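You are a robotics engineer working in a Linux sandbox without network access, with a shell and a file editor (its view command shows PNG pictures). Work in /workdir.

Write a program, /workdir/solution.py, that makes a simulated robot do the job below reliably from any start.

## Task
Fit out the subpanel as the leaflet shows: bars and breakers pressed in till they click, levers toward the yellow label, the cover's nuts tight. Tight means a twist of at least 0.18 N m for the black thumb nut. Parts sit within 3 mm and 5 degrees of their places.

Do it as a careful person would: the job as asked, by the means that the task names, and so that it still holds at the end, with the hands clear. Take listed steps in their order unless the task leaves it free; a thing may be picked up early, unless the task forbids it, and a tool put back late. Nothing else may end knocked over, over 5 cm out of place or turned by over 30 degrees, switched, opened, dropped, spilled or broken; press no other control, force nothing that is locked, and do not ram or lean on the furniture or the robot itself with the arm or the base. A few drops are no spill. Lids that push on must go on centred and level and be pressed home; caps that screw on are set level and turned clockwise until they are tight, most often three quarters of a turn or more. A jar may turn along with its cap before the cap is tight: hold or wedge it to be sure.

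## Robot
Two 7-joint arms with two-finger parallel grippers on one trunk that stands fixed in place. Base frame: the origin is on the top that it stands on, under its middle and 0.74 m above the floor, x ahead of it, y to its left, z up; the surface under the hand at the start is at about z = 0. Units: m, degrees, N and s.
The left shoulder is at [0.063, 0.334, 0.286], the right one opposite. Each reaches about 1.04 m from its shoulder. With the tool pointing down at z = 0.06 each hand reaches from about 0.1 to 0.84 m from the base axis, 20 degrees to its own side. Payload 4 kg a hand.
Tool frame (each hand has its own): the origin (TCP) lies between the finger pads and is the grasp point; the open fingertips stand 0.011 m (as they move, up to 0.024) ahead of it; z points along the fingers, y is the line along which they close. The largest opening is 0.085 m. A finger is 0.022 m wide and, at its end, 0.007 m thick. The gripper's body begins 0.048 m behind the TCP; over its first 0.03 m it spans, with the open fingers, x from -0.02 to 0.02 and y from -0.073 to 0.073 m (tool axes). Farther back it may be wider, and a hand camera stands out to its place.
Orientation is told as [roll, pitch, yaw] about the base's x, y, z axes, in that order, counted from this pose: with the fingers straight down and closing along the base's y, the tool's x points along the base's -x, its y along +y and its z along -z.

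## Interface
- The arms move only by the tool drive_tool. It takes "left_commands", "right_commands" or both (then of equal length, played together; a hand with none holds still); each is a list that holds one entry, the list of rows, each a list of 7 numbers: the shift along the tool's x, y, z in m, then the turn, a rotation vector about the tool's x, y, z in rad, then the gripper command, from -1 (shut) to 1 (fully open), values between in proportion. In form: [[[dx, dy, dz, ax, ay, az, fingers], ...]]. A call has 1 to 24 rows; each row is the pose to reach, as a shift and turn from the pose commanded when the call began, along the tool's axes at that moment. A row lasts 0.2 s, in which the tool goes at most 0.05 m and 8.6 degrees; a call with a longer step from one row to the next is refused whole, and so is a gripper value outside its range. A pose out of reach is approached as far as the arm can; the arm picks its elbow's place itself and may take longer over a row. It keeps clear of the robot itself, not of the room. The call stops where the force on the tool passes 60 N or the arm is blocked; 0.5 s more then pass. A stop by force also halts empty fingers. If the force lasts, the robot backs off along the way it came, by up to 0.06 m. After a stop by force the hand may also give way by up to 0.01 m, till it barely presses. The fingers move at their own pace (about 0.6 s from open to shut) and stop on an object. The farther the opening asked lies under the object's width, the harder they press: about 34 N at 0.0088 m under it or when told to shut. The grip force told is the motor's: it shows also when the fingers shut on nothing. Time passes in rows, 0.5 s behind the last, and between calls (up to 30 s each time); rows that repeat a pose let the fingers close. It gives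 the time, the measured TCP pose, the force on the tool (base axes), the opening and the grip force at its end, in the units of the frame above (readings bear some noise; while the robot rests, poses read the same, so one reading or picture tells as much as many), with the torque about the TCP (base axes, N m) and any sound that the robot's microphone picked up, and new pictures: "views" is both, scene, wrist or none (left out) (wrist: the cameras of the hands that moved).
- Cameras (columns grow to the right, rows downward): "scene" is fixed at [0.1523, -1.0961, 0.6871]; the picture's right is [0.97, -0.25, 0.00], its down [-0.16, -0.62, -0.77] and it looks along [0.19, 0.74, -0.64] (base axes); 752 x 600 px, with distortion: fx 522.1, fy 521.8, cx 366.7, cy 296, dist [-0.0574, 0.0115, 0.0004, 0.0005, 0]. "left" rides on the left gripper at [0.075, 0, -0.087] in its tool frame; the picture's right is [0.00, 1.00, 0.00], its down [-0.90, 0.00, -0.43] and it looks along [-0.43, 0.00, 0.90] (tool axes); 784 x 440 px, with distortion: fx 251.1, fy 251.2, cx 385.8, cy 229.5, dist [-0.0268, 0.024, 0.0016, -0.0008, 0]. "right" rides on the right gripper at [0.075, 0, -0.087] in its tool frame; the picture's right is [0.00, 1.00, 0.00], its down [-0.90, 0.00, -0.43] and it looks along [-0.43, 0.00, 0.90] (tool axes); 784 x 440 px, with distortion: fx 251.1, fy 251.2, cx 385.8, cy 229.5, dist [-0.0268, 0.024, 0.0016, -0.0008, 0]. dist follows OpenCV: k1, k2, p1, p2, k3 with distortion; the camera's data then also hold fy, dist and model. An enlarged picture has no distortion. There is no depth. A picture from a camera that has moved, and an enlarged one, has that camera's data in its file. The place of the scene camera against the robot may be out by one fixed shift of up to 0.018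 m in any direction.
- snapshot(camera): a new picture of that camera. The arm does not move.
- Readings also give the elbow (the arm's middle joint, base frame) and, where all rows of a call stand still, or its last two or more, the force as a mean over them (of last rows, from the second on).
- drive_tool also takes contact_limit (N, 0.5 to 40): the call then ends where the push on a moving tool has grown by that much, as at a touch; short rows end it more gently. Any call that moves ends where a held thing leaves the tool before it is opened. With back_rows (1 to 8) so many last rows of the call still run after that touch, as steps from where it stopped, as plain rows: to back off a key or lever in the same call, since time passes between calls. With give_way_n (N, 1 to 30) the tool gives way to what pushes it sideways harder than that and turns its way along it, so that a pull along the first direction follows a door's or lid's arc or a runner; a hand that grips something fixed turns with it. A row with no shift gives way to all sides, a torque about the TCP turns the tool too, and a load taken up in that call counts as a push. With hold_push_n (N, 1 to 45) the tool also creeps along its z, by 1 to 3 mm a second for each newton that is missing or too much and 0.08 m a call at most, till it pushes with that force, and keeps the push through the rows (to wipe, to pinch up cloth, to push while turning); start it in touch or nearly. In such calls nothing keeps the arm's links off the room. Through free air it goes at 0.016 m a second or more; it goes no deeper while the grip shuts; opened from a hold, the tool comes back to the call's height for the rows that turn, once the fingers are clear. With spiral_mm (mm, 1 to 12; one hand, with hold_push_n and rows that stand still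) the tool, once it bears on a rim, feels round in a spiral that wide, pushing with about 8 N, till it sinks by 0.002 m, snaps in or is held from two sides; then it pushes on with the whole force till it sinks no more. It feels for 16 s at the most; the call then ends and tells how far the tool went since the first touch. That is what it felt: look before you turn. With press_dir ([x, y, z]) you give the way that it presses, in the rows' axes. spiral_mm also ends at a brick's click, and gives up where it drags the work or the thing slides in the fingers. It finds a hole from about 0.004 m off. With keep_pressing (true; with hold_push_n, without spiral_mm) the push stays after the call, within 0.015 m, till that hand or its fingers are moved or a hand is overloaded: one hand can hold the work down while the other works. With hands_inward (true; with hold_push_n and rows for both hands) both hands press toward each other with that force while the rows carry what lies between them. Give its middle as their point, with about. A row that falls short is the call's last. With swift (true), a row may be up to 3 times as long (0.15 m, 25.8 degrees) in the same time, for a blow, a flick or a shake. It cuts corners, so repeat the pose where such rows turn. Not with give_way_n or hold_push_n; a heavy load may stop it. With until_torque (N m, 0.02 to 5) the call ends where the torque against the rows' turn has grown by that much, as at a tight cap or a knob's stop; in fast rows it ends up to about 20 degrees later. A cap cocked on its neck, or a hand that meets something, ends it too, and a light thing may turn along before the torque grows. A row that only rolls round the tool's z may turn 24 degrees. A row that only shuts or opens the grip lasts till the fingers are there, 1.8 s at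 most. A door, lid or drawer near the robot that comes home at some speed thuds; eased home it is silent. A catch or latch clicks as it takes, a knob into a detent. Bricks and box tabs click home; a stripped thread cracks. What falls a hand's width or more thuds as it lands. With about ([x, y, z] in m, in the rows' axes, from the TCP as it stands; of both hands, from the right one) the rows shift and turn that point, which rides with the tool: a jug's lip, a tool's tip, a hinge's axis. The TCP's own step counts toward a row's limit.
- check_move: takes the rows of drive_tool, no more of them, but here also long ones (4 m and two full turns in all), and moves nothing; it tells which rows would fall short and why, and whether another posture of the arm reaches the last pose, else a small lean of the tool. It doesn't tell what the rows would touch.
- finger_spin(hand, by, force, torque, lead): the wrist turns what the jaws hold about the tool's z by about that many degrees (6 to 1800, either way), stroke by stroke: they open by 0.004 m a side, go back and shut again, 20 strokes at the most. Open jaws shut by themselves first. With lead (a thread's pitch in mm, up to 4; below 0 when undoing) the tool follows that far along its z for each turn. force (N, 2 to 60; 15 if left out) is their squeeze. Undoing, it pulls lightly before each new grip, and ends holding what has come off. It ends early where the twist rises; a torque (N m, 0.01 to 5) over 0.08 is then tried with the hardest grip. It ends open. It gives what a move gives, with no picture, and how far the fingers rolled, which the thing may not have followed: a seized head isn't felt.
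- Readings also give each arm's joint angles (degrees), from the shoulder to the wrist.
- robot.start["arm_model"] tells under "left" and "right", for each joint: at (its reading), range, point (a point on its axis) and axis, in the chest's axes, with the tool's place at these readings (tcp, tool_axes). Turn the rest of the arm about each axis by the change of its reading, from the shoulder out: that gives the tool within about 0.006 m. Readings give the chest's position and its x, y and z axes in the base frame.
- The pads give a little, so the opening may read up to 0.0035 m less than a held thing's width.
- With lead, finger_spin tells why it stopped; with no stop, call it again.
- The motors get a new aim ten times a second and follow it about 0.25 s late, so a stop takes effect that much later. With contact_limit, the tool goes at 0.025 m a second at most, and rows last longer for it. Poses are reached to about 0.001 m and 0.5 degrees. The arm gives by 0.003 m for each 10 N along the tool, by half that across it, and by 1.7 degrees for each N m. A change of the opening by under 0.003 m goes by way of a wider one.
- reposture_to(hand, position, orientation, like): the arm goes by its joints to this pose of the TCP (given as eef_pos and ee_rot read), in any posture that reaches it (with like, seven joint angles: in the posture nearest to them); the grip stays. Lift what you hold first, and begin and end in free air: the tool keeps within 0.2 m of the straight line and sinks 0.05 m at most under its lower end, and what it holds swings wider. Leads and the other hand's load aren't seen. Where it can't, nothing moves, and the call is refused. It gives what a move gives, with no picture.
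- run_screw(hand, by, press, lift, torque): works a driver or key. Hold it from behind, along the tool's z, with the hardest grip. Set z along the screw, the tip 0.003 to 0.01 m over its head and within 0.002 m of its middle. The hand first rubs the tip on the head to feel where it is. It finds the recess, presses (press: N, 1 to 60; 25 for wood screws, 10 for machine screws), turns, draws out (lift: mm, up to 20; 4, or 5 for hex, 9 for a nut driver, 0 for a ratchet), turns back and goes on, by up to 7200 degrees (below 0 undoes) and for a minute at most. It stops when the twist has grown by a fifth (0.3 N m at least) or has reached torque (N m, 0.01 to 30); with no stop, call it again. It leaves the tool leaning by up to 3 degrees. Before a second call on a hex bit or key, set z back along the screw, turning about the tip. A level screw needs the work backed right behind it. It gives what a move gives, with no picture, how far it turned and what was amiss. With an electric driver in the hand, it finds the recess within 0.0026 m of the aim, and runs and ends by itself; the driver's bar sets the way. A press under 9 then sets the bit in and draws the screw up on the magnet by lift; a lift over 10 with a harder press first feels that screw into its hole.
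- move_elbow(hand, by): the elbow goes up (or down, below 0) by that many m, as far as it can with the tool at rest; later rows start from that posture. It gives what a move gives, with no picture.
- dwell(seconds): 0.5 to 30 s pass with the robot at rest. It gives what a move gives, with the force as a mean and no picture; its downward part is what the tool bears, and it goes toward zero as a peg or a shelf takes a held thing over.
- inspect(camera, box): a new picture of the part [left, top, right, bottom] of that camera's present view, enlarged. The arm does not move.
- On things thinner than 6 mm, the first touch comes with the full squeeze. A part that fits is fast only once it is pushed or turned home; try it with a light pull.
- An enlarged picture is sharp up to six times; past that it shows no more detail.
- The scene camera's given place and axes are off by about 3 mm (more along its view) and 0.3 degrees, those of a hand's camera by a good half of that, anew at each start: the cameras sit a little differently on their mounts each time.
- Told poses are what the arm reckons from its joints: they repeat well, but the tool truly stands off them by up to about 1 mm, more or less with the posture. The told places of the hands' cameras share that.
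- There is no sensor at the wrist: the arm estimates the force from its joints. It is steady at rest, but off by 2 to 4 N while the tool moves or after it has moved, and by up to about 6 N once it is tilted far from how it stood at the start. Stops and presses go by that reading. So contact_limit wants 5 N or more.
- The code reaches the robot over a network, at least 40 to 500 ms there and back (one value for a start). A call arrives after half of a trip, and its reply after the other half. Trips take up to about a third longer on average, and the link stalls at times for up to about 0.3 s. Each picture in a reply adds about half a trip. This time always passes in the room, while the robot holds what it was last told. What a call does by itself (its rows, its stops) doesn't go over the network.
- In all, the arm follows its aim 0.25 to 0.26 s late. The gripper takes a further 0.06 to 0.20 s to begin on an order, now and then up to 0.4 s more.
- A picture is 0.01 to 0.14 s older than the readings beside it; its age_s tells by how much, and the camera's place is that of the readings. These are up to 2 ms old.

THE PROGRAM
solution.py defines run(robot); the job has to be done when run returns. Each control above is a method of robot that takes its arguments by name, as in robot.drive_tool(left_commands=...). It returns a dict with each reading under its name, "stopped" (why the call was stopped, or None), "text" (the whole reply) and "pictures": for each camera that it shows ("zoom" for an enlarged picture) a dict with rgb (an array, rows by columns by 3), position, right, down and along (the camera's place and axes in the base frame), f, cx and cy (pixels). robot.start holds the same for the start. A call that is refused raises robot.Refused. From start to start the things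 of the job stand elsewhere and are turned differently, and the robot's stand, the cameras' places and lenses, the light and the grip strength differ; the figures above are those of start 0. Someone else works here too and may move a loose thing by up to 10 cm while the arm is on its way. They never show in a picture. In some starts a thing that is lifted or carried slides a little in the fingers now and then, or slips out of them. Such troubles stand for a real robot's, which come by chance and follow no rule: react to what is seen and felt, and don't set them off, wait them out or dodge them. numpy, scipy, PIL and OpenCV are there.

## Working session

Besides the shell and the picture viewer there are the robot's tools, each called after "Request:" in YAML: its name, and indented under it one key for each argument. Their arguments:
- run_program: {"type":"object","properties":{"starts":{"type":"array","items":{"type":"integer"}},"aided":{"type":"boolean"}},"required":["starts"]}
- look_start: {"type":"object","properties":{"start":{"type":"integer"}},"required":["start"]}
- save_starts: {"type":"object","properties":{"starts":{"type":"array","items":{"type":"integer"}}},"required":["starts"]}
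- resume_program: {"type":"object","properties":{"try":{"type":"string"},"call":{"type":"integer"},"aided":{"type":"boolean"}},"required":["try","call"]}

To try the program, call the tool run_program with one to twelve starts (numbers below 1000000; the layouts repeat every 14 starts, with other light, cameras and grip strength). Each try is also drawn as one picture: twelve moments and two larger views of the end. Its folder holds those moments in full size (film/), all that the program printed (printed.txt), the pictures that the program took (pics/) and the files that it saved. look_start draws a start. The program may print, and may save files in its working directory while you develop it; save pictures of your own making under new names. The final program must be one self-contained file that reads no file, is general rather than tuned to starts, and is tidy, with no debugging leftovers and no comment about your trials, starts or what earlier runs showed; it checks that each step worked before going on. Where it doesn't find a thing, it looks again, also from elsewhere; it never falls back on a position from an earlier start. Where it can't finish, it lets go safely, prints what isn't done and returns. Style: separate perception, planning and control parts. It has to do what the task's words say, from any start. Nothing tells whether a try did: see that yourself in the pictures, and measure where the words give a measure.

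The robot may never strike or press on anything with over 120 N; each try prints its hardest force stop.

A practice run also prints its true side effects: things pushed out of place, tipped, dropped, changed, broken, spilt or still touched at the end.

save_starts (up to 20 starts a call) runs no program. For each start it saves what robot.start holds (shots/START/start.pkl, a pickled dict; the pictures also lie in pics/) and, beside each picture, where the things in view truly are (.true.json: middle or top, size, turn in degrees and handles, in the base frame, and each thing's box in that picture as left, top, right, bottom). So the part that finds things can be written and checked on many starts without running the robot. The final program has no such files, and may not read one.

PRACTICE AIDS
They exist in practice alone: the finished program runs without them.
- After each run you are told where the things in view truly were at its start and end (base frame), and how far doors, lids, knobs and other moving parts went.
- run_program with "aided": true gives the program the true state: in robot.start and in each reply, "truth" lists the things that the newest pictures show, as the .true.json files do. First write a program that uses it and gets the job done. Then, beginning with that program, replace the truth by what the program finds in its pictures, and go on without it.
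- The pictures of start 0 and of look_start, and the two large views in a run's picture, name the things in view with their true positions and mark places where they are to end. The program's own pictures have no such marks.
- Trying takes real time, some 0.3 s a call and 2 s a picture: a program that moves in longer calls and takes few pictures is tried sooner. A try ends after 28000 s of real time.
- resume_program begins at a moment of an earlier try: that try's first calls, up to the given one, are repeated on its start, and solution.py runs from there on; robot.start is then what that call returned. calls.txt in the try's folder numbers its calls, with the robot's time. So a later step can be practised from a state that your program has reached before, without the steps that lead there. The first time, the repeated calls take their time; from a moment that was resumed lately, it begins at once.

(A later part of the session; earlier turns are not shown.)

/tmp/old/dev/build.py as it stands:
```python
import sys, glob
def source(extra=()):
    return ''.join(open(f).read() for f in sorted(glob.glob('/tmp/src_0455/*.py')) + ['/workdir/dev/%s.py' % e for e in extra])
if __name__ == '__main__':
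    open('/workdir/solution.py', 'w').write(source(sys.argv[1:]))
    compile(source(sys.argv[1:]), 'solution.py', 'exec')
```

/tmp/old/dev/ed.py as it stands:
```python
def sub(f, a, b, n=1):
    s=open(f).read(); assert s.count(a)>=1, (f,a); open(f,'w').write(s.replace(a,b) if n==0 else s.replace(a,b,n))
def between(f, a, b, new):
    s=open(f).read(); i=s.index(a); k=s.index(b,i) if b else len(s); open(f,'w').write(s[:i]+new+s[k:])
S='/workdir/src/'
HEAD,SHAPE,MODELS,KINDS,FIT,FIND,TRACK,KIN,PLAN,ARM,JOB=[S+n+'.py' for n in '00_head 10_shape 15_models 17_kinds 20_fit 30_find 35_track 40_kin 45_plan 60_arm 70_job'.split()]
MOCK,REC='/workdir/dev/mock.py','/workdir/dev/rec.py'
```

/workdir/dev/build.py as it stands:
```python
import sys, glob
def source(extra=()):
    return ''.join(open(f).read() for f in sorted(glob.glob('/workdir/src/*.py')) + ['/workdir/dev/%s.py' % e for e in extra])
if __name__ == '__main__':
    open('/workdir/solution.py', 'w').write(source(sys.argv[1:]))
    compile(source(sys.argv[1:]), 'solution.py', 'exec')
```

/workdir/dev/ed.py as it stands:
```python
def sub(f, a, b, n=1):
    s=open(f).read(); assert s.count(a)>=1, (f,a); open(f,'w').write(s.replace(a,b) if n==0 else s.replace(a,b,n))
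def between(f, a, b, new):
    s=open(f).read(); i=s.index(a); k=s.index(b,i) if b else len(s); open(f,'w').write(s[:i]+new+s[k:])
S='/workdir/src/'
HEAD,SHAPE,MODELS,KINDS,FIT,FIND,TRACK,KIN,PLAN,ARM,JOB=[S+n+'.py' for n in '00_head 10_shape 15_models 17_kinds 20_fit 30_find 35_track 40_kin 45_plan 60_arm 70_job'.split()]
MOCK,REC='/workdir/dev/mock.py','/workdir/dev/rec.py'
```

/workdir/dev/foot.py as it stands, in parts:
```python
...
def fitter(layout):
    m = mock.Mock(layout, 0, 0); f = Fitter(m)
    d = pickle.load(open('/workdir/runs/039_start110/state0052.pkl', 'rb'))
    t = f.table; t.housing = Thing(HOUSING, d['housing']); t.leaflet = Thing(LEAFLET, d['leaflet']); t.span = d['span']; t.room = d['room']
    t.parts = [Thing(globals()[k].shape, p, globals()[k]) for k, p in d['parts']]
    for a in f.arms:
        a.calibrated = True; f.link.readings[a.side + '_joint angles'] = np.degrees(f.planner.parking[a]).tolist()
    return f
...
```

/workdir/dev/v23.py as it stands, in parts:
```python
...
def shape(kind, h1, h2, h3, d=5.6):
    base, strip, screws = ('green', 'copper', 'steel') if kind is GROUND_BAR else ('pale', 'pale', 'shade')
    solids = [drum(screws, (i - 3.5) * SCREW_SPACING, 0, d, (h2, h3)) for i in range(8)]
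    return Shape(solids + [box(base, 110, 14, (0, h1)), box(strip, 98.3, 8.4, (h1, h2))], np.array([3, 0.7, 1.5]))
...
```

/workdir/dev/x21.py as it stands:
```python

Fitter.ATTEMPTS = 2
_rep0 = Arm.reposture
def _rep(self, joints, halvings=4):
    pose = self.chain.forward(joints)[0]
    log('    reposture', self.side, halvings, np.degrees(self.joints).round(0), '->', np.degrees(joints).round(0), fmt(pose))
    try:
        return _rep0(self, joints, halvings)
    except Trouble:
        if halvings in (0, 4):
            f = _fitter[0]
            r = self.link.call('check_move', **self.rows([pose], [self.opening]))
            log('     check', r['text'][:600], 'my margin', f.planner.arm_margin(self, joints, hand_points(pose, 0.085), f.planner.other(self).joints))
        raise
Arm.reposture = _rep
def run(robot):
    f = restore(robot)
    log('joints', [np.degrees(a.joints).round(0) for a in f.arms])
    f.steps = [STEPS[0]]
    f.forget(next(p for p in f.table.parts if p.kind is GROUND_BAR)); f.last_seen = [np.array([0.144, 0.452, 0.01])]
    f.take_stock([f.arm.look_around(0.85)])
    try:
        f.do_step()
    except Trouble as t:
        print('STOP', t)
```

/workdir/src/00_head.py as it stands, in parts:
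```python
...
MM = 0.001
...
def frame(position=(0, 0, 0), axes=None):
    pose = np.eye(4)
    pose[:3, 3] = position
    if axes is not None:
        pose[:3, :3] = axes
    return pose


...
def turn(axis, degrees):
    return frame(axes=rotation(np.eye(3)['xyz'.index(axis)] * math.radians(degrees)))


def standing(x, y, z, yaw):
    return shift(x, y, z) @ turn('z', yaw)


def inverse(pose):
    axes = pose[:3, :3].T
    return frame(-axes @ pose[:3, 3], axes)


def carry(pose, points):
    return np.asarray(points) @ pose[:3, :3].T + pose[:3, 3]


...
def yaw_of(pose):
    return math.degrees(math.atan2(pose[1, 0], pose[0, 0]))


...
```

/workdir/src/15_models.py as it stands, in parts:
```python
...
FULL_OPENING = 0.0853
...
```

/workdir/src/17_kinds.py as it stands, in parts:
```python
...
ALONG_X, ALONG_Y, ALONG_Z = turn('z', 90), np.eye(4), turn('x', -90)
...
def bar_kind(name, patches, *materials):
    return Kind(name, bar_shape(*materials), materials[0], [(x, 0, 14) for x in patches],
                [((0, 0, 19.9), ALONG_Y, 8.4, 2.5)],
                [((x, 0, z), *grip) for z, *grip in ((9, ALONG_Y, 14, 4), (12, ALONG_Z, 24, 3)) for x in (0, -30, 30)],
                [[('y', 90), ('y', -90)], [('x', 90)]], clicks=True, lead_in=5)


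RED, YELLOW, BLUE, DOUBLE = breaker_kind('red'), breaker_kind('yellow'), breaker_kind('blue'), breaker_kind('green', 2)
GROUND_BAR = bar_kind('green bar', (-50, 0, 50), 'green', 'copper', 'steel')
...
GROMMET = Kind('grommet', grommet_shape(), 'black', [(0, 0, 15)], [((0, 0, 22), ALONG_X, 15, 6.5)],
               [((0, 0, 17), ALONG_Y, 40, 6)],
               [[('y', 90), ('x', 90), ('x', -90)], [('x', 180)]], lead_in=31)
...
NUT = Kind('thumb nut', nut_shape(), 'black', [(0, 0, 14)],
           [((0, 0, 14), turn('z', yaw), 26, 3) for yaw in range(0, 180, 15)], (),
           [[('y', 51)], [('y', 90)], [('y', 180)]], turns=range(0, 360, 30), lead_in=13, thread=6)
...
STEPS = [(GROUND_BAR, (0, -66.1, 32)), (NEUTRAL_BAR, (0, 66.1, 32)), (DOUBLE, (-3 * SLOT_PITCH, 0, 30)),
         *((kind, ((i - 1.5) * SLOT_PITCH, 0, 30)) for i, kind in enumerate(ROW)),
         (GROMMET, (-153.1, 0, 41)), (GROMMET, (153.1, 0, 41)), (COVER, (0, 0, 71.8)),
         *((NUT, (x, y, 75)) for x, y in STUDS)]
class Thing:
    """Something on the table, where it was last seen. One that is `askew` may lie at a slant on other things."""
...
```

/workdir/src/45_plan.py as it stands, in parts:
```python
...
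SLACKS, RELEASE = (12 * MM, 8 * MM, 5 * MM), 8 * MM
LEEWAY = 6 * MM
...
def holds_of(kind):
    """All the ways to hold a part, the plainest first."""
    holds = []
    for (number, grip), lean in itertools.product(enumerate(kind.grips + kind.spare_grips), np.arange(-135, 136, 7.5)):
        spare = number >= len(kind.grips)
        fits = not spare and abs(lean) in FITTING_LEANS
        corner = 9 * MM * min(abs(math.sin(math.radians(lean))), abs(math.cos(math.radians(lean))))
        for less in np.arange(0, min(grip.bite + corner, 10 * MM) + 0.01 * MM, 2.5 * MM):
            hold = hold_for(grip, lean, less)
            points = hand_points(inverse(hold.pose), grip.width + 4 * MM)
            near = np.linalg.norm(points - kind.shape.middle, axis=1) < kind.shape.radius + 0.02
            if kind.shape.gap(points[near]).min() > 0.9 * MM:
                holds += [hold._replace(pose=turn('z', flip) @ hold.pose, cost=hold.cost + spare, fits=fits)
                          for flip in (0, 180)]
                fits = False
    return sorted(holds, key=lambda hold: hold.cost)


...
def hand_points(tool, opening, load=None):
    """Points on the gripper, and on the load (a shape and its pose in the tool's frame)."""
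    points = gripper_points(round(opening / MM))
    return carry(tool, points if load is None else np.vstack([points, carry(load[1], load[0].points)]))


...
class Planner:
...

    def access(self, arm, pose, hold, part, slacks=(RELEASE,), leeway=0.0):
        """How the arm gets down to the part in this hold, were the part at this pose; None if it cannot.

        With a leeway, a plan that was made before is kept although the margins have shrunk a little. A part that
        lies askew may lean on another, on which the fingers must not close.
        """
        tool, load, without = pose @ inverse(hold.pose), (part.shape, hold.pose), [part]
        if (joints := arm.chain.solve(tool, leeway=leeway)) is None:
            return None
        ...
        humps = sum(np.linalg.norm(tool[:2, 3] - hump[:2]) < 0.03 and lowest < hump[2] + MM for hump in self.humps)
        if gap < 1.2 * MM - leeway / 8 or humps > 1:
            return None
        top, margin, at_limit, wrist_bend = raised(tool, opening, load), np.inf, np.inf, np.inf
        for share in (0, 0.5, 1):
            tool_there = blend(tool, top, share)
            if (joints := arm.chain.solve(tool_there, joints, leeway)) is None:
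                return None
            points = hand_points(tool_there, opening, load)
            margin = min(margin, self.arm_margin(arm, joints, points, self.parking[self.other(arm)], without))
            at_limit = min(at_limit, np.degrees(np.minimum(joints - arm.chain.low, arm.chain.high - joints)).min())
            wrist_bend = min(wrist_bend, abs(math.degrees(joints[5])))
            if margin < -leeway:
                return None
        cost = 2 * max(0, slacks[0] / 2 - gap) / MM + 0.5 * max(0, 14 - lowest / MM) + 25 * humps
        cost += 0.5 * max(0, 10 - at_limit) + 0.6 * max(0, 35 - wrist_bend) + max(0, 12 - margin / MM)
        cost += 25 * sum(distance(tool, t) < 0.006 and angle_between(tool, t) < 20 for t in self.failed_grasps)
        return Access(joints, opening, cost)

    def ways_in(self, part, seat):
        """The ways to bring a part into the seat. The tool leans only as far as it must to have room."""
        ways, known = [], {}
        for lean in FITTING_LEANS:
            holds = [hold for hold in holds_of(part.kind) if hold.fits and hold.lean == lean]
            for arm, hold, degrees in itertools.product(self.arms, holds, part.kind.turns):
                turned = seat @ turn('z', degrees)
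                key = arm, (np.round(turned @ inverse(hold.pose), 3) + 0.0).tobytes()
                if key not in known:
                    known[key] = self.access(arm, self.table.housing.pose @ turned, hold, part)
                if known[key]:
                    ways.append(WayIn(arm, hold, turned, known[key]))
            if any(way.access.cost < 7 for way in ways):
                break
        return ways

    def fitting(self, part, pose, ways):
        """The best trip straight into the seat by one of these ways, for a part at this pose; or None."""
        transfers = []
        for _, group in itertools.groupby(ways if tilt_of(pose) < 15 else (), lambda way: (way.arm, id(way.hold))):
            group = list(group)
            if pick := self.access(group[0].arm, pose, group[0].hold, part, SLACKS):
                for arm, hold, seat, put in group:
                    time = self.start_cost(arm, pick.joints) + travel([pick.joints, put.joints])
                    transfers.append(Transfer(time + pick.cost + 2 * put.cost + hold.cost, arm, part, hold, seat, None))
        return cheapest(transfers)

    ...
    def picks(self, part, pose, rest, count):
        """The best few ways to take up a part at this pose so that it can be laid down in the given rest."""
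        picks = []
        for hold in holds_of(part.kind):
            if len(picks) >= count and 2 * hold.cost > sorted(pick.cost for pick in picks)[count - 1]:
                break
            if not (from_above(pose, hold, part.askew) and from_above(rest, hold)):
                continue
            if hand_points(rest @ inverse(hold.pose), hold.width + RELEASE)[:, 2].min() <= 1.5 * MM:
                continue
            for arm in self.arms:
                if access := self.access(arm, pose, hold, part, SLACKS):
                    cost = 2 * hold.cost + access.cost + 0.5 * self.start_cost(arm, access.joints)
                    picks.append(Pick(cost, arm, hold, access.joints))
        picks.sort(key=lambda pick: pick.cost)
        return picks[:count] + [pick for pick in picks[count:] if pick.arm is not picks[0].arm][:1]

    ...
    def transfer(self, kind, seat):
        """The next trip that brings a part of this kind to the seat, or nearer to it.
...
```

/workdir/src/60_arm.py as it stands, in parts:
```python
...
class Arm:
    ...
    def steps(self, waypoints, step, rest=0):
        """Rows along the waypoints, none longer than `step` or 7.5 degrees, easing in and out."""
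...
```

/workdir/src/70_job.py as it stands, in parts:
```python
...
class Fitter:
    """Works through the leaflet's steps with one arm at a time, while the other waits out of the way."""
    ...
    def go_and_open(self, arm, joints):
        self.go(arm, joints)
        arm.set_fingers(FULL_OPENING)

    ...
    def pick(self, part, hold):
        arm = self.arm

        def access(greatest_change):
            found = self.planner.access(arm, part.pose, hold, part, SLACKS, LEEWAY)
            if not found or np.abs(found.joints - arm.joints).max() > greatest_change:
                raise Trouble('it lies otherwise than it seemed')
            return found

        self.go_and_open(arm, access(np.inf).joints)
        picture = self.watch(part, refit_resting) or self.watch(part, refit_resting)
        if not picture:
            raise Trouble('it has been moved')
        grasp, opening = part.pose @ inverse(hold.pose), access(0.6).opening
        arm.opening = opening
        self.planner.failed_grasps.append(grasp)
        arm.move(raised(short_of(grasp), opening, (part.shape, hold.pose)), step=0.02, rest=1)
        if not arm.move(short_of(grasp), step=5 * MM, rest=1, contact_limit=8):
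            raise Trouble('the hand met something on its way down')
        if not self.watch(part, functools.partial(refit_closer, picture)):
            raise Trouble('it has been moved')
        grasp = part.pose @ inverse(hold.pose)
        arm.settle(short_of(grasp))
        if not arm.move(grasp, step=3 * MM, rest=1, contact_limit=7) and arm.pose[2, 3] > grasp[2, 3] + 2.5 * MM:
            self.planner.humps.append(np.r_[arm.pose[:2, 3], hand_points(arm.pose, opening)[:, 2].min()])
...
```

```bash
cd /workdir/dev; cp -r ../src /tmp/src_038; python3 - <<'E'
from ed import *
sub(PLAN, "    def access(self, arm, pose, hold, part, slacks=(RELEASE,), leeway=0.0):", "    def access(self, arm, pose, hold, part, slacks=(RELEASE,), leeway=0.0, opening_above=0.0):")
sub(PLAN, "            points = hand_points(tool_there, opening, load)\n", "            points = hand_points(tool_there, max(opening, opening_above * (share == 1)), load)\n")
sub(PLAN, "    def ways_in(self, part, seat):", '''    def access_to_take(self, arm, pose, hold, part, leeway=0.0):
        """The access for taking a part up. The hand comes with its fingers wide open, so as to see it."""
        return self.access(arm, pose, hold, part, SLACKS, leeway, FULL_OPENING)

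    def ways_in(self, part, seat):''')
sub(PLAN, "self.access(group[0].arm, pose, group[0].hold, part, SLACKS)", "self.access_to_take(group[0].arm, pose, group[0].hold, part)")
sub(PLAN, "self.access(arm, pose, hold, part, SLACKS):", "self.access_to_take(arm, pose, hold, part):")
sub(JOB, "self.planner.access(arm, part.pose, hold, part, SLACKS, LEEWAY)", "self.planner.access_to_take(arm, part.pose, hold, part, LEEWAY)")
E
cat >> foot.py <<'E'
def survey_feet(seed, n):
    f = fitter(12); rng = np.random.default_rng(seed); base = list(f.table.parts)
    kinds = [GROUND_BAR, RED, GROMMET, NUT, DOUBLE]
    done = 0
    while done < n:
        kind = kinds[done % 5]
        ang, rad = rng.uniform(-110, 110), rng.uniform(0.06, 0.125)
        pose = standing(0.063 + rad * math.cos(math.radians(ang)), 0.334 + rad * math.sin(math.radians(ang)), 0, rng.uniform(0, 360))
        pts = carry(pose, kind.shape.points)
        gap = np.linalg.norm(pts[:, :2] - (0.063, 0.334), axis=1).min() - 0.047
        if gap < 0.008 or pose[0, 3] < 0.03: continue
        part = Thing(kind.shape, pose, kind)
        f.table.parts = [p for p in base if p.kind is not kind and p.shape.gap(carry(inverse(p.pose), pts)).min() > 0.02] + [part]
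        seat = frame(np.array(next(o for k, o in STEPS if k is kind)) * MM); t0 = time.time()
        t = f.planner.transfer(kind, seat); done += 1
        rel = (yaw_of(pose) - ang) % 180
        print('%-14s gap %3.0f rad %3.0f ang %4.0f rel %3.0f' % (kind.name, gap / MM, rad / MM, ang, rel), t and (t.arm.side, float(t.hold.lean), round(t.cost)), '%.0fs' % (time.time() - t0), flush=True)
E
cat > foot2.py <<'E'
from foot import *
survey_feet(int(sys.argv[1]), int(sys.argv[2]))
E
for s in 1 2; do OMP_NUM_THREADS=1 timeout 200 python3 -W ignore foot2.py $s 40 > /tmp/foot$s.txt 2>&1 & done; wait; sort /tmp/foot1.txt /tmp/foot2.txt
```

```text
green bar      gap  12 rad  85 ang  -99 rel  51 None 2s
green bar      gap  13 rad  68 ang   70 rel  98 None 2s
green bar      gap  16 rad 118 ang   72 rel 166 ('left', 22.5, 60) 2s
green bar      gap  21 rad  79 ang  -17 rel  71 ('left', 37.5, 83) 4s
green bar      gap  23 rad 113 ang  -77 rel 143 ('right', 7.5, 45) 3s
green bar      gap  25 rad  99 ang    4 rel 127 ('right', 0.0, 46) 2s
green bar      gap  31 rad  85 ang   75 rel  96 None 0s
green bar      gap  32 rad 123 ang   29 rel  37 ('left', 37.5, 57) 5s
green bar      gap  36 rad 123 ang  -98 rel 140 ('right', 0.0, 27) 0s
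green bar      gap  42 rad 122 ang    3 rel  49 ('right', 0.0, 25) 1s
green bar      gap  45 rad  99 ang   57 rel  93 ('right', 30.0, 72) 4s
green bar      gap  45 rad 103 ang   50 rel 106 ('right', 22.5, 61) 2s
green bar      gap  46 rad 100 ang   61 rel  89 ('right', 30.0, 78) 3s
green bar      gap  48 rad 115 ang   19 rel  62 ('left', 37.5, 59) 3s
green bar      gap  51 rad 123 ang  -25 rel  58 ('right', 0.0, 27) 0s
green bar      gap  67 rad 123 ang    1 rel  80 ('right', 0.0, 52) 4s
green breaker  gap   9 rad  93 ang    2 rel  89 None 5s
green breaker  gap  11 rad 101 ang  -87 rel  44 None 3s
green breaker  gap  12 rad 102 ang   77 rel  70 ('left', 37.5, 64) 4s
green breaker  gap  14 rad  86 ang  102 rel   4 ('left', 37.5, 68) 2s
green breaker  gap  14 rad 106 ang   13 rel  56 ('right', 7.5, 51) 4s
green breaker  gap  16 rad  89 ang  106 rel   9 ('left', 37.5, 67) 3s
green breaker  gap  16 rad 104 ang -105 rel  75 None 3s
green breaker  gap  19 rad  92 ang  -48 rel   9 ('right', 22.5, 54) 5s
green breaker  gap  22 rad 107 ang  102 rel  93 ('left', 30.0, 58) 2s
green breaker  gap  23 rad  97 ang   55 rel 167 ('left', 37.5, 59) 3s
green breaker  gap  27 rad 118 ang  -10 rel 130 ('right', 0.0, 23) 0s
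green breaker  gap  28 rad 102 ang  -31 rel 168 ('right', 15.0, 45) 3s
green breaker  gap  30 rad 106 ang  101 rel 165 ('left', 37.5, 58) 2s
green breaker  gap  31 rad 103 ang  -17 rel   2 ('right', 15.0, 40) 2s
green breaker  gap  38 rad 110 ang  104 rel   1 ('left', 37.5, 58) 1s
green breaker  gap  39 rad 116 ang   89 rel  17 ('left', 37.5, 58) 1s
grommet        gap   9 rad  64 ang  -67 rel   5 None 2s
grommet        gap  11 rad  79 ang   25 rel 123 ('left', 37.5, 77) 2s
grommet        gap  17 rad  73 ang  -86 rel   8 ('left', 37.5, 92) 3s
grommet        gap  22 rad  89 ang  -88 rel  84 ('left', 37.5, 76) 4s
grommet        gap  26 rad  86 ang  -42 rel  21 ('right', 22.5, 75) 2s
grommet        gap  27 rad  95 ang  -35 rel 105 ('right', 22.5, 66) 1s
grommet        gap  28 rad  84 ang  -74 rel   8 ('left', 37.5, 75) 3s
grommet        gap  31 rad  98 ang   -7 rel  52 ('right', 22.5, 66) 2s
grommet        gap  32 rad  96 ang   71 rel  34 ('left', 37.5, 72) 2s
grommet        gap  36 rad 102 ang  -96 rel  43 ('right', 15.0, 81) 2s
grommet        gap  37 rad  92 ang   72 rel 177 ('left', 37.5, 71) 2s
grommet        gap  43 rad 111 ang    1 rel 105 ('left', 30.0, 66) 2s
grommet        gap  47 rad 114 ang   48 rel  53 ('left', 37.5, 71) 2s
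grommet        gap  48 rad 111 ang  -37 rel 147 ('right', 15.0, 65) 3s
grommet        gap  57 rad 120 ang  -40 rel  30 ('right', 7.5, 62) 3s
grommet        gap  57 rad 120 ang  -45 rel 147 ('right', 15.0, 61) 1s
red breaker    gap  10 rad  89 ang  -25 rel 135 None 3s
red breaker    gap  10 rad  94 ang -101 rel  87 None 3s
red breaker    gap  20 rad 105 ang  -31 rel  62 ('right', 15.0, 49) 5s
red breaker    gap  23 rad 109 ang -104 rel 118 ('left', 37.5, 51) 6s
red breaker    gap  25 rad  86 ang   58 rel  12 ('left', 37.5, 54) 4s
red breaker    gap  26 rad  89 ang  -30 rel 162 ('right', 22.5, 45) 4s
red breaker    gap  27 rad  96 ang   42 rel 154 ('left', 30.0, 56) 5s
red breaker    gap  29 rad  89 ang  -64 rel 173 ('left', 37.5, 54) 5s
red breaker    gap  29 rad 101 ang   81 rel  31 ('left', 37.5, 59) 2s
red breaker    gap  29 rad 110 ang  -56 rel 132 ('right', 15.0, 41) 3s
red breaker    gap  31 rad  93 ang   42 rel 166 ('left', 30.0, 56) 3s
red breaker    gap  32 rad 117 ang   79 rel  90 ('left', 30.0, 48) 2s
red breaker    gap  33 rad 118 ang    2 rel  97 ('right', 7.5, 39) 5s
red breaker    gap  34 rad 118 ang  -14 rel  55 ('right', 0.0, 26) 0s
red breaker    gap  40 rad 105 ang   28 rel 160 ('left', 30.0, 55) 3s
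red breaker    gap  56 rad 117 ang   52 rel 168 ('left', 37.5, 51) 3s
thumb nut      gap   9 rad  69 ang  -10 rel 155 None 10s
thumb nut      gap  12 rad  72 ang   42 rel 101 ('left', 37.5, 85) 7s
thumb nut      gap  16 rad  76 ang  109 rel 163 ('left', 37.5, 82) 6s
thumb nut      gap  17 rad  77 ang   20 rel 102 ('left', 37.5, 61) 13s
thumb nut      gap  19 rad  79 ang -107 rel 111 ('left', 37.5, 69) 12s
thumb nut      gap  20 rad  80 ang  -41 rel  69 ('right', 22.5, 54) 16s
thumb nut      gap  33 rad  93 ang   26 rel 131 ('left', 37.5, 76) 10s
thumb nut      gap  34 rad  94 ang   59 rel 175 ('left', 37.5, 75) 5s
thumb nut      gap  34 rad  94 ang  -35 rel 113 ('right', 22.5, 46) 10s
thumb nut      gap  42 rad 102 ang  -63 rel 172 ('right', 22.5, 46) 10s
thumb nut      gap  50 rad 110 ang   14 rel   9 ('right', 7.5, 41) 7s
thumb nut      gap  57 rad 117 ang  -66 rel 130 ('right', 0.0, 29) 1s
thumb nut      gap  58 rad 118 ang   42 rel  44 ('left', 30.0, 72) 8s
thumb nut      gap  59 rad 119 ang   50 rel  47 ('left', 30.0, 72) 6s
thumb nut      gap  63 rad 123 ang  -21 rel  59 ('right', 0.0, 17) 1s
thumb nut      gap  64 rad 124 ang  -66 rel 159 ('right', 0.0, 24) 1s
```

```bash
cd /workdir/dev; python3 - <<'E'
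from ed import *
sub(KINDS, """                [((x, 0, z), *grip) for z, *grip in ((9, ALONG_Y, 14, 4), (12, ALONG_Z, 24, 3)) for x in (0, -30, 30)],
""", """                [*(((x, 0, 9), ALONG_Y, 14, 4) for x in (0, -30, 30, -47, 47)),
                 *(((x, 0, 12), ALONG_Z, 24, 3) for x in (0, -30, 30))],
""")
sub(PLAN, """                holds += [hold._replace(pose=turn('z', flip) @ hold.pose, cost=hold.cost + spare, fits=fits)
                          for flip in (0, 180)]
""", """                cost = hold.cost + spare + max(0, abs(grip.centre[0]) / MM - 30) / 4
                holds += [hold._replace(pose=turn('z', flip) @ hold.pose, cost=cost, fits=fits) for flip in (0, 180)]
""")
sub(JOB, """        self.go_and_open(arm, access(np.inf).joints)
""", """        self.planner.failed_grasps.append(part.pose @ inverse(hold.pose))
        self.go_and_open(arm, access(np.inf).joints)
""")
sub(JOB, """        arm.opening = opening
        self.planner.failed_grasps.append(grasp)
""", """        arm.opening, self.planner.failed_grasps[-1] = opening, grasp
""")
E
awk 'length>120' ../src/*.py; python3 -W ignore foot.py; sed -i 's/kinds = \[GROUND_BAR, RED, GROMMET, NUT, DOUBLE\]/kinds = [GROUND_BAR] * 5/' foot.py; for s in 1 2; do OMP_NUM_THREADS=1 timeout 100 python3 -W ignore foot2.py $s 22 > /tmp/foot$s.txt 2>&1 & done; wait; sort /tmp/foot1.txt /tmp/foot2.txt | head -34
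```

```text
0 0 ('right', np.float64(15.0), '[-52.9 0.0 31.2 | 180.00 15.00 180.00]', np.float64(71.40200903799499)) 5.4
    [  76.   59.    0.   38.  -15.   79. -103.] [156.8 363.4 161.2 | -179.99 15.00 -30.00] [np.float64(0.008798539007391047), np.float64(0.0032965854958280916)]
2 0 ('right', np.float64(15.0), '[-52.9 0.0 31.2 | 180.00 15.00 180.00]', np.float64(69.42694748535054)) 4.3
    [  75.   60.    0.   38.  -15.   79. -103.] [158.8 363.4 161.2 | -179.99 15.00 -30.00] [np.float64(0.010596166606145381), np.float64(0.005260696627445979)]
0 2 ('right', np.float64(15.0), '[-52.9 0.0 31.2 | 180.00 15.00 180.00]', np.float64(71.3892263021898)) 4.4
    [  76.   60.    0.   37.  -15.   79. -103.] [156.8 365.4 161.2 | -179.99 15.00 -30.00] [np.float64(0.009249567415867258), np.float64(0.0033143354871036923)]
2 2 ('right', np.float64(15.0), '[-52.9 0.0 31.2 | 180.00 15.00 180.00]', np.float64(69.41488433547859)) 4.3
    [  76.   60.    0.   37.  -15.   80. -103.] [158.8 365.4 161.2 | -179.99 15.00 -30.00] [np.float64(0.01124825797436603), np.float64(0.005277816360098317)]
4 4 ('right', np.float64(15.0), '[-52.9 0.0 31.2 | 180.00 15.00 180.00]', np.float64(67.38817387331375)) 3.3
    [  75.   61.    0.   35.  -15.   80. -103.] [160.8 367.4 161.2 | -179.99 15.00 -30.00] [np.float64(0.013273348267254875), np.float64(0.0073170648407085565)]
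green bar      gap   8 rad  92 ang  -48 rel  41 None 5s
green bar      gap  10 rad  89 ang  -25 rel 135 None 3s
green bar      gap  11 rad  80 ang   99 rel  54 ('left', 37.5, 85) 4s
green bar      gap  12 rad  70 ang  102 rel  72 ('left', 37.5, 95) 4s
green bar      gap  12 rad  79 ang   25 rel 123 ('right', 7.5, 59) 3s
green bar      gap  12 rad  85 ang  -99 rel  51 None 2s
green bar      gap  14 rad  72 ang  -72 rel 110 None 3s
green bar      gap  15 rad  90 ang  -69 rel 130 ('right', 7.5, 60) 3s
green bar      gap  15 rad 116 ang   89 rel  17 ('left', 22.5, 61) 3s
green bar      gap  16 rad  72 ang   42 rel 101 ('right', 15.0, 74) 4s
green bar      gap  16 rad  87 ang   72 rel 126 ('left', 37.5, 67) 4s
green bar      gap  16 rad  93 ang   26 rel 131 ('right', 15.0, 51) 4s
green bar      gap  16 rad 118 ang   72 rel 166 ('left', 22.5, 60) 3s
green bar      gap  17 rad  87 ang   87 rel 125 ('left', 37.5, 67) 4s
green bar      gap  18 rad 102 ang  -96 rel  43 ('left', 37.5, 66) 4s
green bar      gap  19 rad 111 ang  -37 rel 147 ('right', 7.5, 43) 3s
green bar      gap  20 rad  79 ang -107 rel 111 ('left', 37.5, 87) 4s
green bar      gap  21 rad  77 ang   20 rel 102 ('right', 15.0, 71) 3s
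green bar      gap  22 rad  77 ang -109 rel  80 ('right', 22.5, 77) 3s
green bar      gap  23 rad 113 ang  -77 rel 143 ('right', 7.5, 45) 3s
green bar      gap  25 rad  99 ang    4 rel 127 ('right', 0.0, 46) 3s
green bar      gap  25 rad 120 ang  -40 rel  30 ('right', 0.0, 29) 0s
green bar      gap  27 rad 120 ang  -45 rel 147 ('right', 0.0, 23) 0s
green bar      gap  30 rad 110 ang  -56 rel 132 ('left', 37.5, 57) 3s
green bar      gap  32 rad  94 ang  -35 rel 113 ('left', 37.5, 72) 3s
green bar      gap  32 rad 123 ang   29 rel  37 ('left', 37.5, 57) 5s
green bar      gap  35 rad  89 ang  -88 rel  84 ('right', 15.0, 72) 5s
green bar      gap  36 rad 123 ang  -98 rel 140 ('right', 0.0, 27) 0s
green bar      gap  38 rad 117 ang  -66 rel 130 ('right', 0.0, 43) 3s
green bar      gap  39 rad  93 ang    2 rel  89 ('left', 37.5, 83) 3s
green bar      gap  39 rad 114 ang   48 rel  53 ('left', 37.5, 59) 4s
green bar      gap  39 rad 118 ang  -10 rel 130 ('right', 0.0, 24) 0s
green bar      gap  40 rad  94 ang -101 rel  87 ('right', 22.5, 73) 4s
green bar      gap  41 rad 102 ang   77 rel  70 ('left', 37.5, 70) 4s
```

```bash
cd /workdir; sed -i 's/^Fitter.ATTEMPTS = 2/Fitter.ATTEMPTS = 6/' dev/x21.py; python3 dev/build.py rec xs x21
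```

```text
(no output)
```

Request:
resume_program:
  try: "038_start110"
  call: 40

```text
start 110: the program ran to its end; ended at 152 s after 20 calls; force stops 0; side effects: none; picture: runs/043_start110/film.png
truly, at the start (base frame, m): subpanel housing middle [0.376, 0.178, 0.044], turned -92.0 degrees; cable grommet middle [0.206, 0.316, 0.015], turned -96.0 degrees; cable grommet middle [0.201, 0.198, 0.015], turned -122.0 degrees; subpanel cover middle [0.356, -0.253, 0.015], turned 3.0 degrees; green double breaker middle [0.38, 0.428, 0.037], turned -90.0 degrees; red breaker middle [0.475, 0.568, 0.037], turned -90.0 degrees; yellow breaker middle [0.532, 0.294, 0.033], turned 175.0 degrees; blue breaker middle [0.28, 0.438, 0.037], turned 158.0 degrees; red breaker middle [0.363, 0.663, 0.033], turned -119.0 degrees; blue breaker middle [0.482, 0.449, 0.037], turned 22.0 degrees; yellow breaker middle [0.519, 0.672, 0.033], turned 19.0 degrees; white neutral bar middle [0.466, -0.062, 0.012], turned 152.0 degrees; green ground bar middle [0.144, 0.452, 0.012], turned 144.0 degrees; black thumb nut middle [0.305, 0.542, 0.015], turned 51.0 degrees; black thumb nut middle [0.039, 0.455, 0.011], turned -27.0 degrees; cream breaker tray middle [0.375, 0.49, 0.007], turned -90.0 degrees
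truly, at the end (base frame, m): subpanel housing middle [0.376, 0.178, 0.044], turned -92.0 degrees; cable grommet middle [0.206, 0.316, 0.015], turned -96.0 degrees; cable grommet middle [0.201, 0.198, 0.015], turned -122.0 degrees; subpanel cover middle [0.356, -0.253, 0.015], turned 3.0 degrees; green double breaker middle [0.38, 0.428, 0.037], turned -90.0 degrees; red breaker middle [0.475, 0.568, 0.037], turned -90.0 degrees; yellow breaker middle [0.532, 0.294, 0.033], turned 175.0 degrees; blue breaker middle [0.28, 0.438, 0.037], turned 158.0 degrees; red breaker middle [0.363, 0.663, 0.033], turned -119.0 degrees; blue breaker middle [0.482, 0.449, 0.037], turned 22.0 degrees; yellow breaker middle [0.519, 0.672, 0.033], turned 19.0 degrees; green ground bar middle [0.111, 0.39, 0.012], turned 150.0 degrees; black thumb nut middle [0.305, 0.542, 0.015], turned 51.0 degrees; black thumb nut middle [0.039, 0.455, 0.011], turned -27.0 degrees; cream breaker tray middle [0.375, 0.49, 0.007], turned -90.0 degrees
 117 c1 joints [array([-71.,   8.,   2., 100.,  -0.,  73., -47.]), array([ 68.,  70.,  -4.,  25., -33.,  77.,  81.])]
 117 c2 find p13 
        green bar [109.9 388.4 -1.1 | 0.0 0.0 149.5] 0.93 
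 117 c2 == green bar None (1.5s)
green bar: none is in sight and within reach
 117 c2     reposture right 4 [ 68.  70.  -4.  25. -33.  77.  81.] -> [ 21.  49.  -3.  50. -22.  75.  38.] [622.6 37.9 227.7 | -163.2 -17.8 53.7]
 124 c3     reposture right 4 [ 22.  49.  -3.  50. -22.  75.  38.] -> [-25.  29.  -1.  75. -11.  74.  -5.] [560.9 -491.2 280.3 | -168.4 -1.4 -32.1]
 127 c4     reposture right 4 [-25.  28.  -1.  75. -12.  74.  -4.] -> [-72.   8.   0.  99.   0.  73. -48.] [170.0 -670.0 300.0 | -180.0 -0.0 -120.0]
 130 c5     reposture left 4 [-71.   8.   2. 100.  -0.  73. -47.] -> [-73. -18.   0. 130.   0.  68. -18.] [109.9 483.4 260.0 | -180.0 -0.0 90.0]
 134 c8 find p14 
        green bar [108.8 390.7 1.2 | -0.0 -0.0 149.7] 0.88 
 134 c8 == green bar None 
green bar: none is in sight and within reach
 134 c8     reposture left 4 [-72. -18.   1. 130.   0.  68. -18.] -> [-73. -18.   0. 130.   0.  68. -17.] [108.8 485.7 260.0 | -180.0 -0.0 90.0]
 138 c11 find p15 
        green bar [108.8 390.9 1.5 | -0.0 -0.0 149.8] 0.87 
 138 c11 == green bar None 
green bar: none is in sight and within reach
 138 c11     reposture left 4 [-72. -18.   1. 130.   0.  68. -17.] -> [-73. -18.   0. 130.   0.  68. -17.] [108.8 485.9 260.0 | -180.0 -0.0 90.0]
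 143 c14 find p16 
        green bar [108.8 390.8 1.3 | -0.0 -0.0 149.8] 0.88 
 143 c14 == green bar None 
green bar: none is in sight and within reach
 143 c14     reposture left 4 [-72. -18.   1. 130.   0.  68. -17.] -> [-73. -18.   0. 130.   0.  68. -17.] [108.8 485.8 260.0 | -180.0 -0.0 90.0]
 147 c17 find p17 
        green bar [108.8 390.8 1.3 | -0.0 -0.0 149.8] 0.87 
 147 c17 == green bar None 
green bar: none is in sight and within reach
 147 c17     reposture left 4 [-72. -18.   1. 130.   0.  68. -17.] -> [-73. -18.   0. 130.   0.  68. -17.] [108.8 485.8 260.0 | -180.0 -0.0 90.0]
 152 c20 find p18 
        green bar [108.7 390.9 1.4 | -0.0 -0.0 149.8] 0.87 
 152 c20 == green bar None 
green bar: none is in sight and within reach
STOP the green bar could not be fitted
```

```bash
cd /workdir; sed -i 's/^    f.steps = \[STEPS\[0\]\]/    f.steps = [STEPS[0]]; f.table.housing.shape = HOUSING/' dev/x21.py; python3 dev/build.py rec xs x21
```

```text
(no output)
```

Request:
resume_program:
  try: "038_start110"
  call: 40

```text
start 110: the program ran to its end; ended at 245 s after 59 calls; force stops 0; side effects: none; picture: runs/044_start110/film.png
truly, at the start (base frame, m): subpanel housing middle [0.376, 0.178, 0.044], turned -92.0 degrees; cable grommet middle [0.206, 0.316, 0.015], turned -96.0 degrees; cable grommet middle [0.201, 0.198, 0.015], turned -122.0 degrees; subpanel cover middle [0.356, -0.253, 0.015], turned 3.0 degrees; green double breaker middle [0.38, 0.428, 0.037], turned -90.0 degrees; red breaker middle [0.475, 0.568, 0.037], turned -90.0 degrees; yellow breaker middle [0.532, 0.294, 0.033], turned 175.0 degrees; blue breaker middle [0.28, 0.438, 0.037], turned 158.0 degrees; red breaker middle [0.363, 0.663,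 0.033], turned -119.0 degrees; blue breaker middle [0.482, 0.449, 0.037], turned 22.0 degrees; yellow breaker middle [0.519, 0.672, 0.033], turned 19.0 degrees; white neutral bar middle [0.466, -0.062, 0.012], turned 152.0 degrees; green ground bar middle [0.144, 0.452, 0.012], turned 144.0 degrees; black thumb nut middle [0.305, 0.542, 0.015], turned 51.0 degrees; black thumb nut middle [0.039, 0.455, 0.011], turned -27.0 degrees; cream breaker tray middle [0.375, 0.49, 0.007], turned -90.0 degrees
truly, at the end (base frame, m): subpanel housing middle [0.376, 0.178, 0.044], turned -92.0 degrees; cable grommet middle [0.206, 0.316, 0.015], turned -96.0 degrees; cable grommet middle [0.201, 0.198, 0.015], turned -122.0 degrees; subpanel cover middle [0.356, -0.253, 0.015], turned 3.0 degrees; green double breaker middle [0.38, 0.428, 0.037], turned -90.0 degrees; red breaker middle [0.475, 0.568, 0.037], turned -90.0 degrees; yellow breaker middle [0.532, 0.294, 0.033], turned 175.0 degrees; blue breaker middle [0.28, 0.438, 0.037], turned 158.0 degrees; red breaker middle [0.363, 0.663, 0.033], turned -119.0 degrees; blue breaker middle [0.482, 0.449, 0.037], turned 22.0 degrees; yellow breaker middle [0.519, 0.672, 0.033], turned 19.0 degrees; green ground bar middle [0.31, 0.18, 0.044], turned -92.0 degrees; black thumb nut middle [0.305, 0.542, 0.015], turned 51.0 degrees; black thumb nut middle [0.039, 0.455, 0.011], turned -27.0 degrees; cream breaker tray middle [0.375, 0.49, 0.007], turned -90.0 degrees; subpanel leaflet middle [0.674, 0.116, 0.133], turned -91.0 degrees
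 149.7] d [-0.3 -0.2 0.7 | 0.0 0.0 -0.0] 0.91 
 155 c14    picked w 14.0 (14.0) off [-1.2 0.0 -0.8 | 0.0 0.0 0.0] (1.5s)
 155 c14     reposture right 4 [  76.   59.    1.   38.  -15.   79. -104.] -> [ 68.  48.   1.  54. -15.  76. -95.] [225.6 283.4 200.9 | 179.9 14.5 -30.4]
 157 c15     reposture right 4 [ 68.  48.   0.  54. -15.  76. -95.] -> [83. 42.  0. 75.  9. 76. 34.] [167.1 159.1 160.1 | 180.0 15.0 120.0]
 166 c18    held p16 [0.7 -0.2 0.1 | 0.0 -0.4 0.2] 0.87 
 177 c22      drive_tool 6 stopped: stopped in row 9 (right hand): the force on the tool changed by as muc | heard: None | F [-0.5, 3.2, 2.3] z 30.1 w 14.0 
 181 c24 == green bar ('right', '[194.0 112.5 0.0 | 0.0 0.0 -60.0]', 'seat', 'hold 0 cost 4') 
 181 c24     reposture right 4 [82. 42. -2. 75. 10. 75. 33.] -> [73. 28.  0. 95.  0. 56. 47.] [194.0 112.5 171.9 | 180.0 -0.0 120.0]
 185 c27    resting p17 [193.5 112.4 -1.5 | 0.0 0.0 -60.2] d [-0.2 -0.5 -1.5 | 0.0 0.0 -0.2] 0.95 
 194 c30    closer p18 [193.4 112.5 -1.3 | 0.0 0.0 -60.1] d [-0.1 -0.0 0.3 | 0.0 0.0 0.0] 0.84 
 206 c36    picked w 8.8 (8.4) off [0.7 0.0 -0.3 | 0.0 0.0 0.0] (1.6s)
 206 c36     reposture right 4 [73. 28. -0. 96.  0. 56. 46.] -> [64. 41.  0. 72.  0. 67. 24.] [309.6 178.1 171.6 | 180.0 0.0 88.0]
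 209 c39    held p19 [0.1 -0.2 -0.2 | 0.1 0.2 -0.1] 0.80 
 209 c39    housing p19 [-0.5 0.2 0.4 | 0.0 -0.0 0.0] 0.97 
 219 c44    held p20 [-1.2 -0.4 2.5 | 0.1 -2.2 -0.0] 0.61 
 219 c44    housing p20 [-0.2 -0.1 0.3 | 0.0 0.0 -0.1] 0.72 
 226 c48      drive_tool 8 stopped: stopped in row 10 (right hand): the force on the tool changed by as mu | heard: None | F [-0.9, 1.4, 3.2] z 74.6 w 8.8 
 229 c49      drive_tool 16 stopped: stopped in row 8 (right hand): the force on the tool changed by as muc | heard: None | F [-0.7, 1.2, 4.3] z 74.6 w 8.8 
 232 c50      drive_tool 24 stopped: stopped in row 10 (right hand): the force on the tool changed by as mu | heard: None | F [-1.5, 2.4, 4.3] z 74.7 w 8.8 
 232 c50    press False at [-1.2 -0.1 -1.7 | 0.2 0.5 -0.4] 
 234 c52    held p21 [0.3 0.0 -1.5 | -0.1 1.3 -0.2] 0.77 
 234 c52    housing p21 [0.1 0.2 -0.3 | -0.0 0.0 0.1] 0.74 
 241 c56      drive_tool 8 stopped: stopped in row 8 (right hand): the force on the tool changed by as muc | heard: snap | F [-0.4, 1.2, -0.2] z 72.4 w 8.8 
 241 c56    press True at [-0.7 0.3 0.4 | 0.3 0.4 0.1] 
 245 c59    housing p22 [0.3 -0.1 0.2 | 0.0 -0.0 -0.1] 0.95 
 245 c59    seat look p22 0.93 
 245 c59    in seat p22 [-0.1 0.0 0.0 | 0.1 0.6 0.1]
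```

```bash
cd /workdir; cat > dev/x23.py <<'E'

_survey0 = Fitter.survey
def _survey(self):
    _survey0(self)
    self.steps = self.steps[11:]
Fitter.survey = _survey
E
python3 dev/build.py rec x23; grep -n "" runs/038_start101/calls.txt | awk '{print $1,$2,$4}' | sed 's/^[0-9]*://' | awk '$3=="inspect"||$3=="finger_spin"{printf "%s@%s%s ", $1,$2,($3=="finger_spin"?"S":"")}' | tail -c 900
```

```text
0 301@609.7 304@616.9 314@635.9 319@645.3 326@655.9 330@665.8 333@672.7 343@690.8 348@698.8 356@714.1 360@724.6 363@732.6 372@747.2 381@767.0 384@774.8 395@792.7 398@800.6 401@813.2 407@851.5 410@857.7 413@864.0 416@874.6 419@883.1 429@905.4 438@928.1 439@928.5 442@965.4 445@973.3 455@995.8 465@1022.7 468@1030.5 478@1051.1 488@1076.4 491@1083.6 500@1100.1 505@1108.0 513@1123.6 516@1128.6 519@1136.5 528@1153.0 531@1158.2 539@1174.2 545@1190.0 548@1197.9 555@1211.4 560@1218.5 564@1223.7 573@1246.2 576@1251.8 579@1258.5 583@1273.3 586@1281.1 593@1293.5 598@1300.8 602@1305.9 611@1328.3 614@1333.9 617@1340.5 621@1354.6 624@1361.9 632@1374.9 635@1378.8 644@1400.9 647@1406.5 650@1413.1 654@1428.1 657@1435.5 666@1449.8 671@1457.0 680@1470.8 721@1568.9S 724@1575.7 748@1630.2S 750@1632.4 753@1648.3 756@1655.6 766@1673.0 775@1693.4 778@1700.8 787@1714.9 792@1722.0 801@1735.7 865@1893.8S 867@1896.0 
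```

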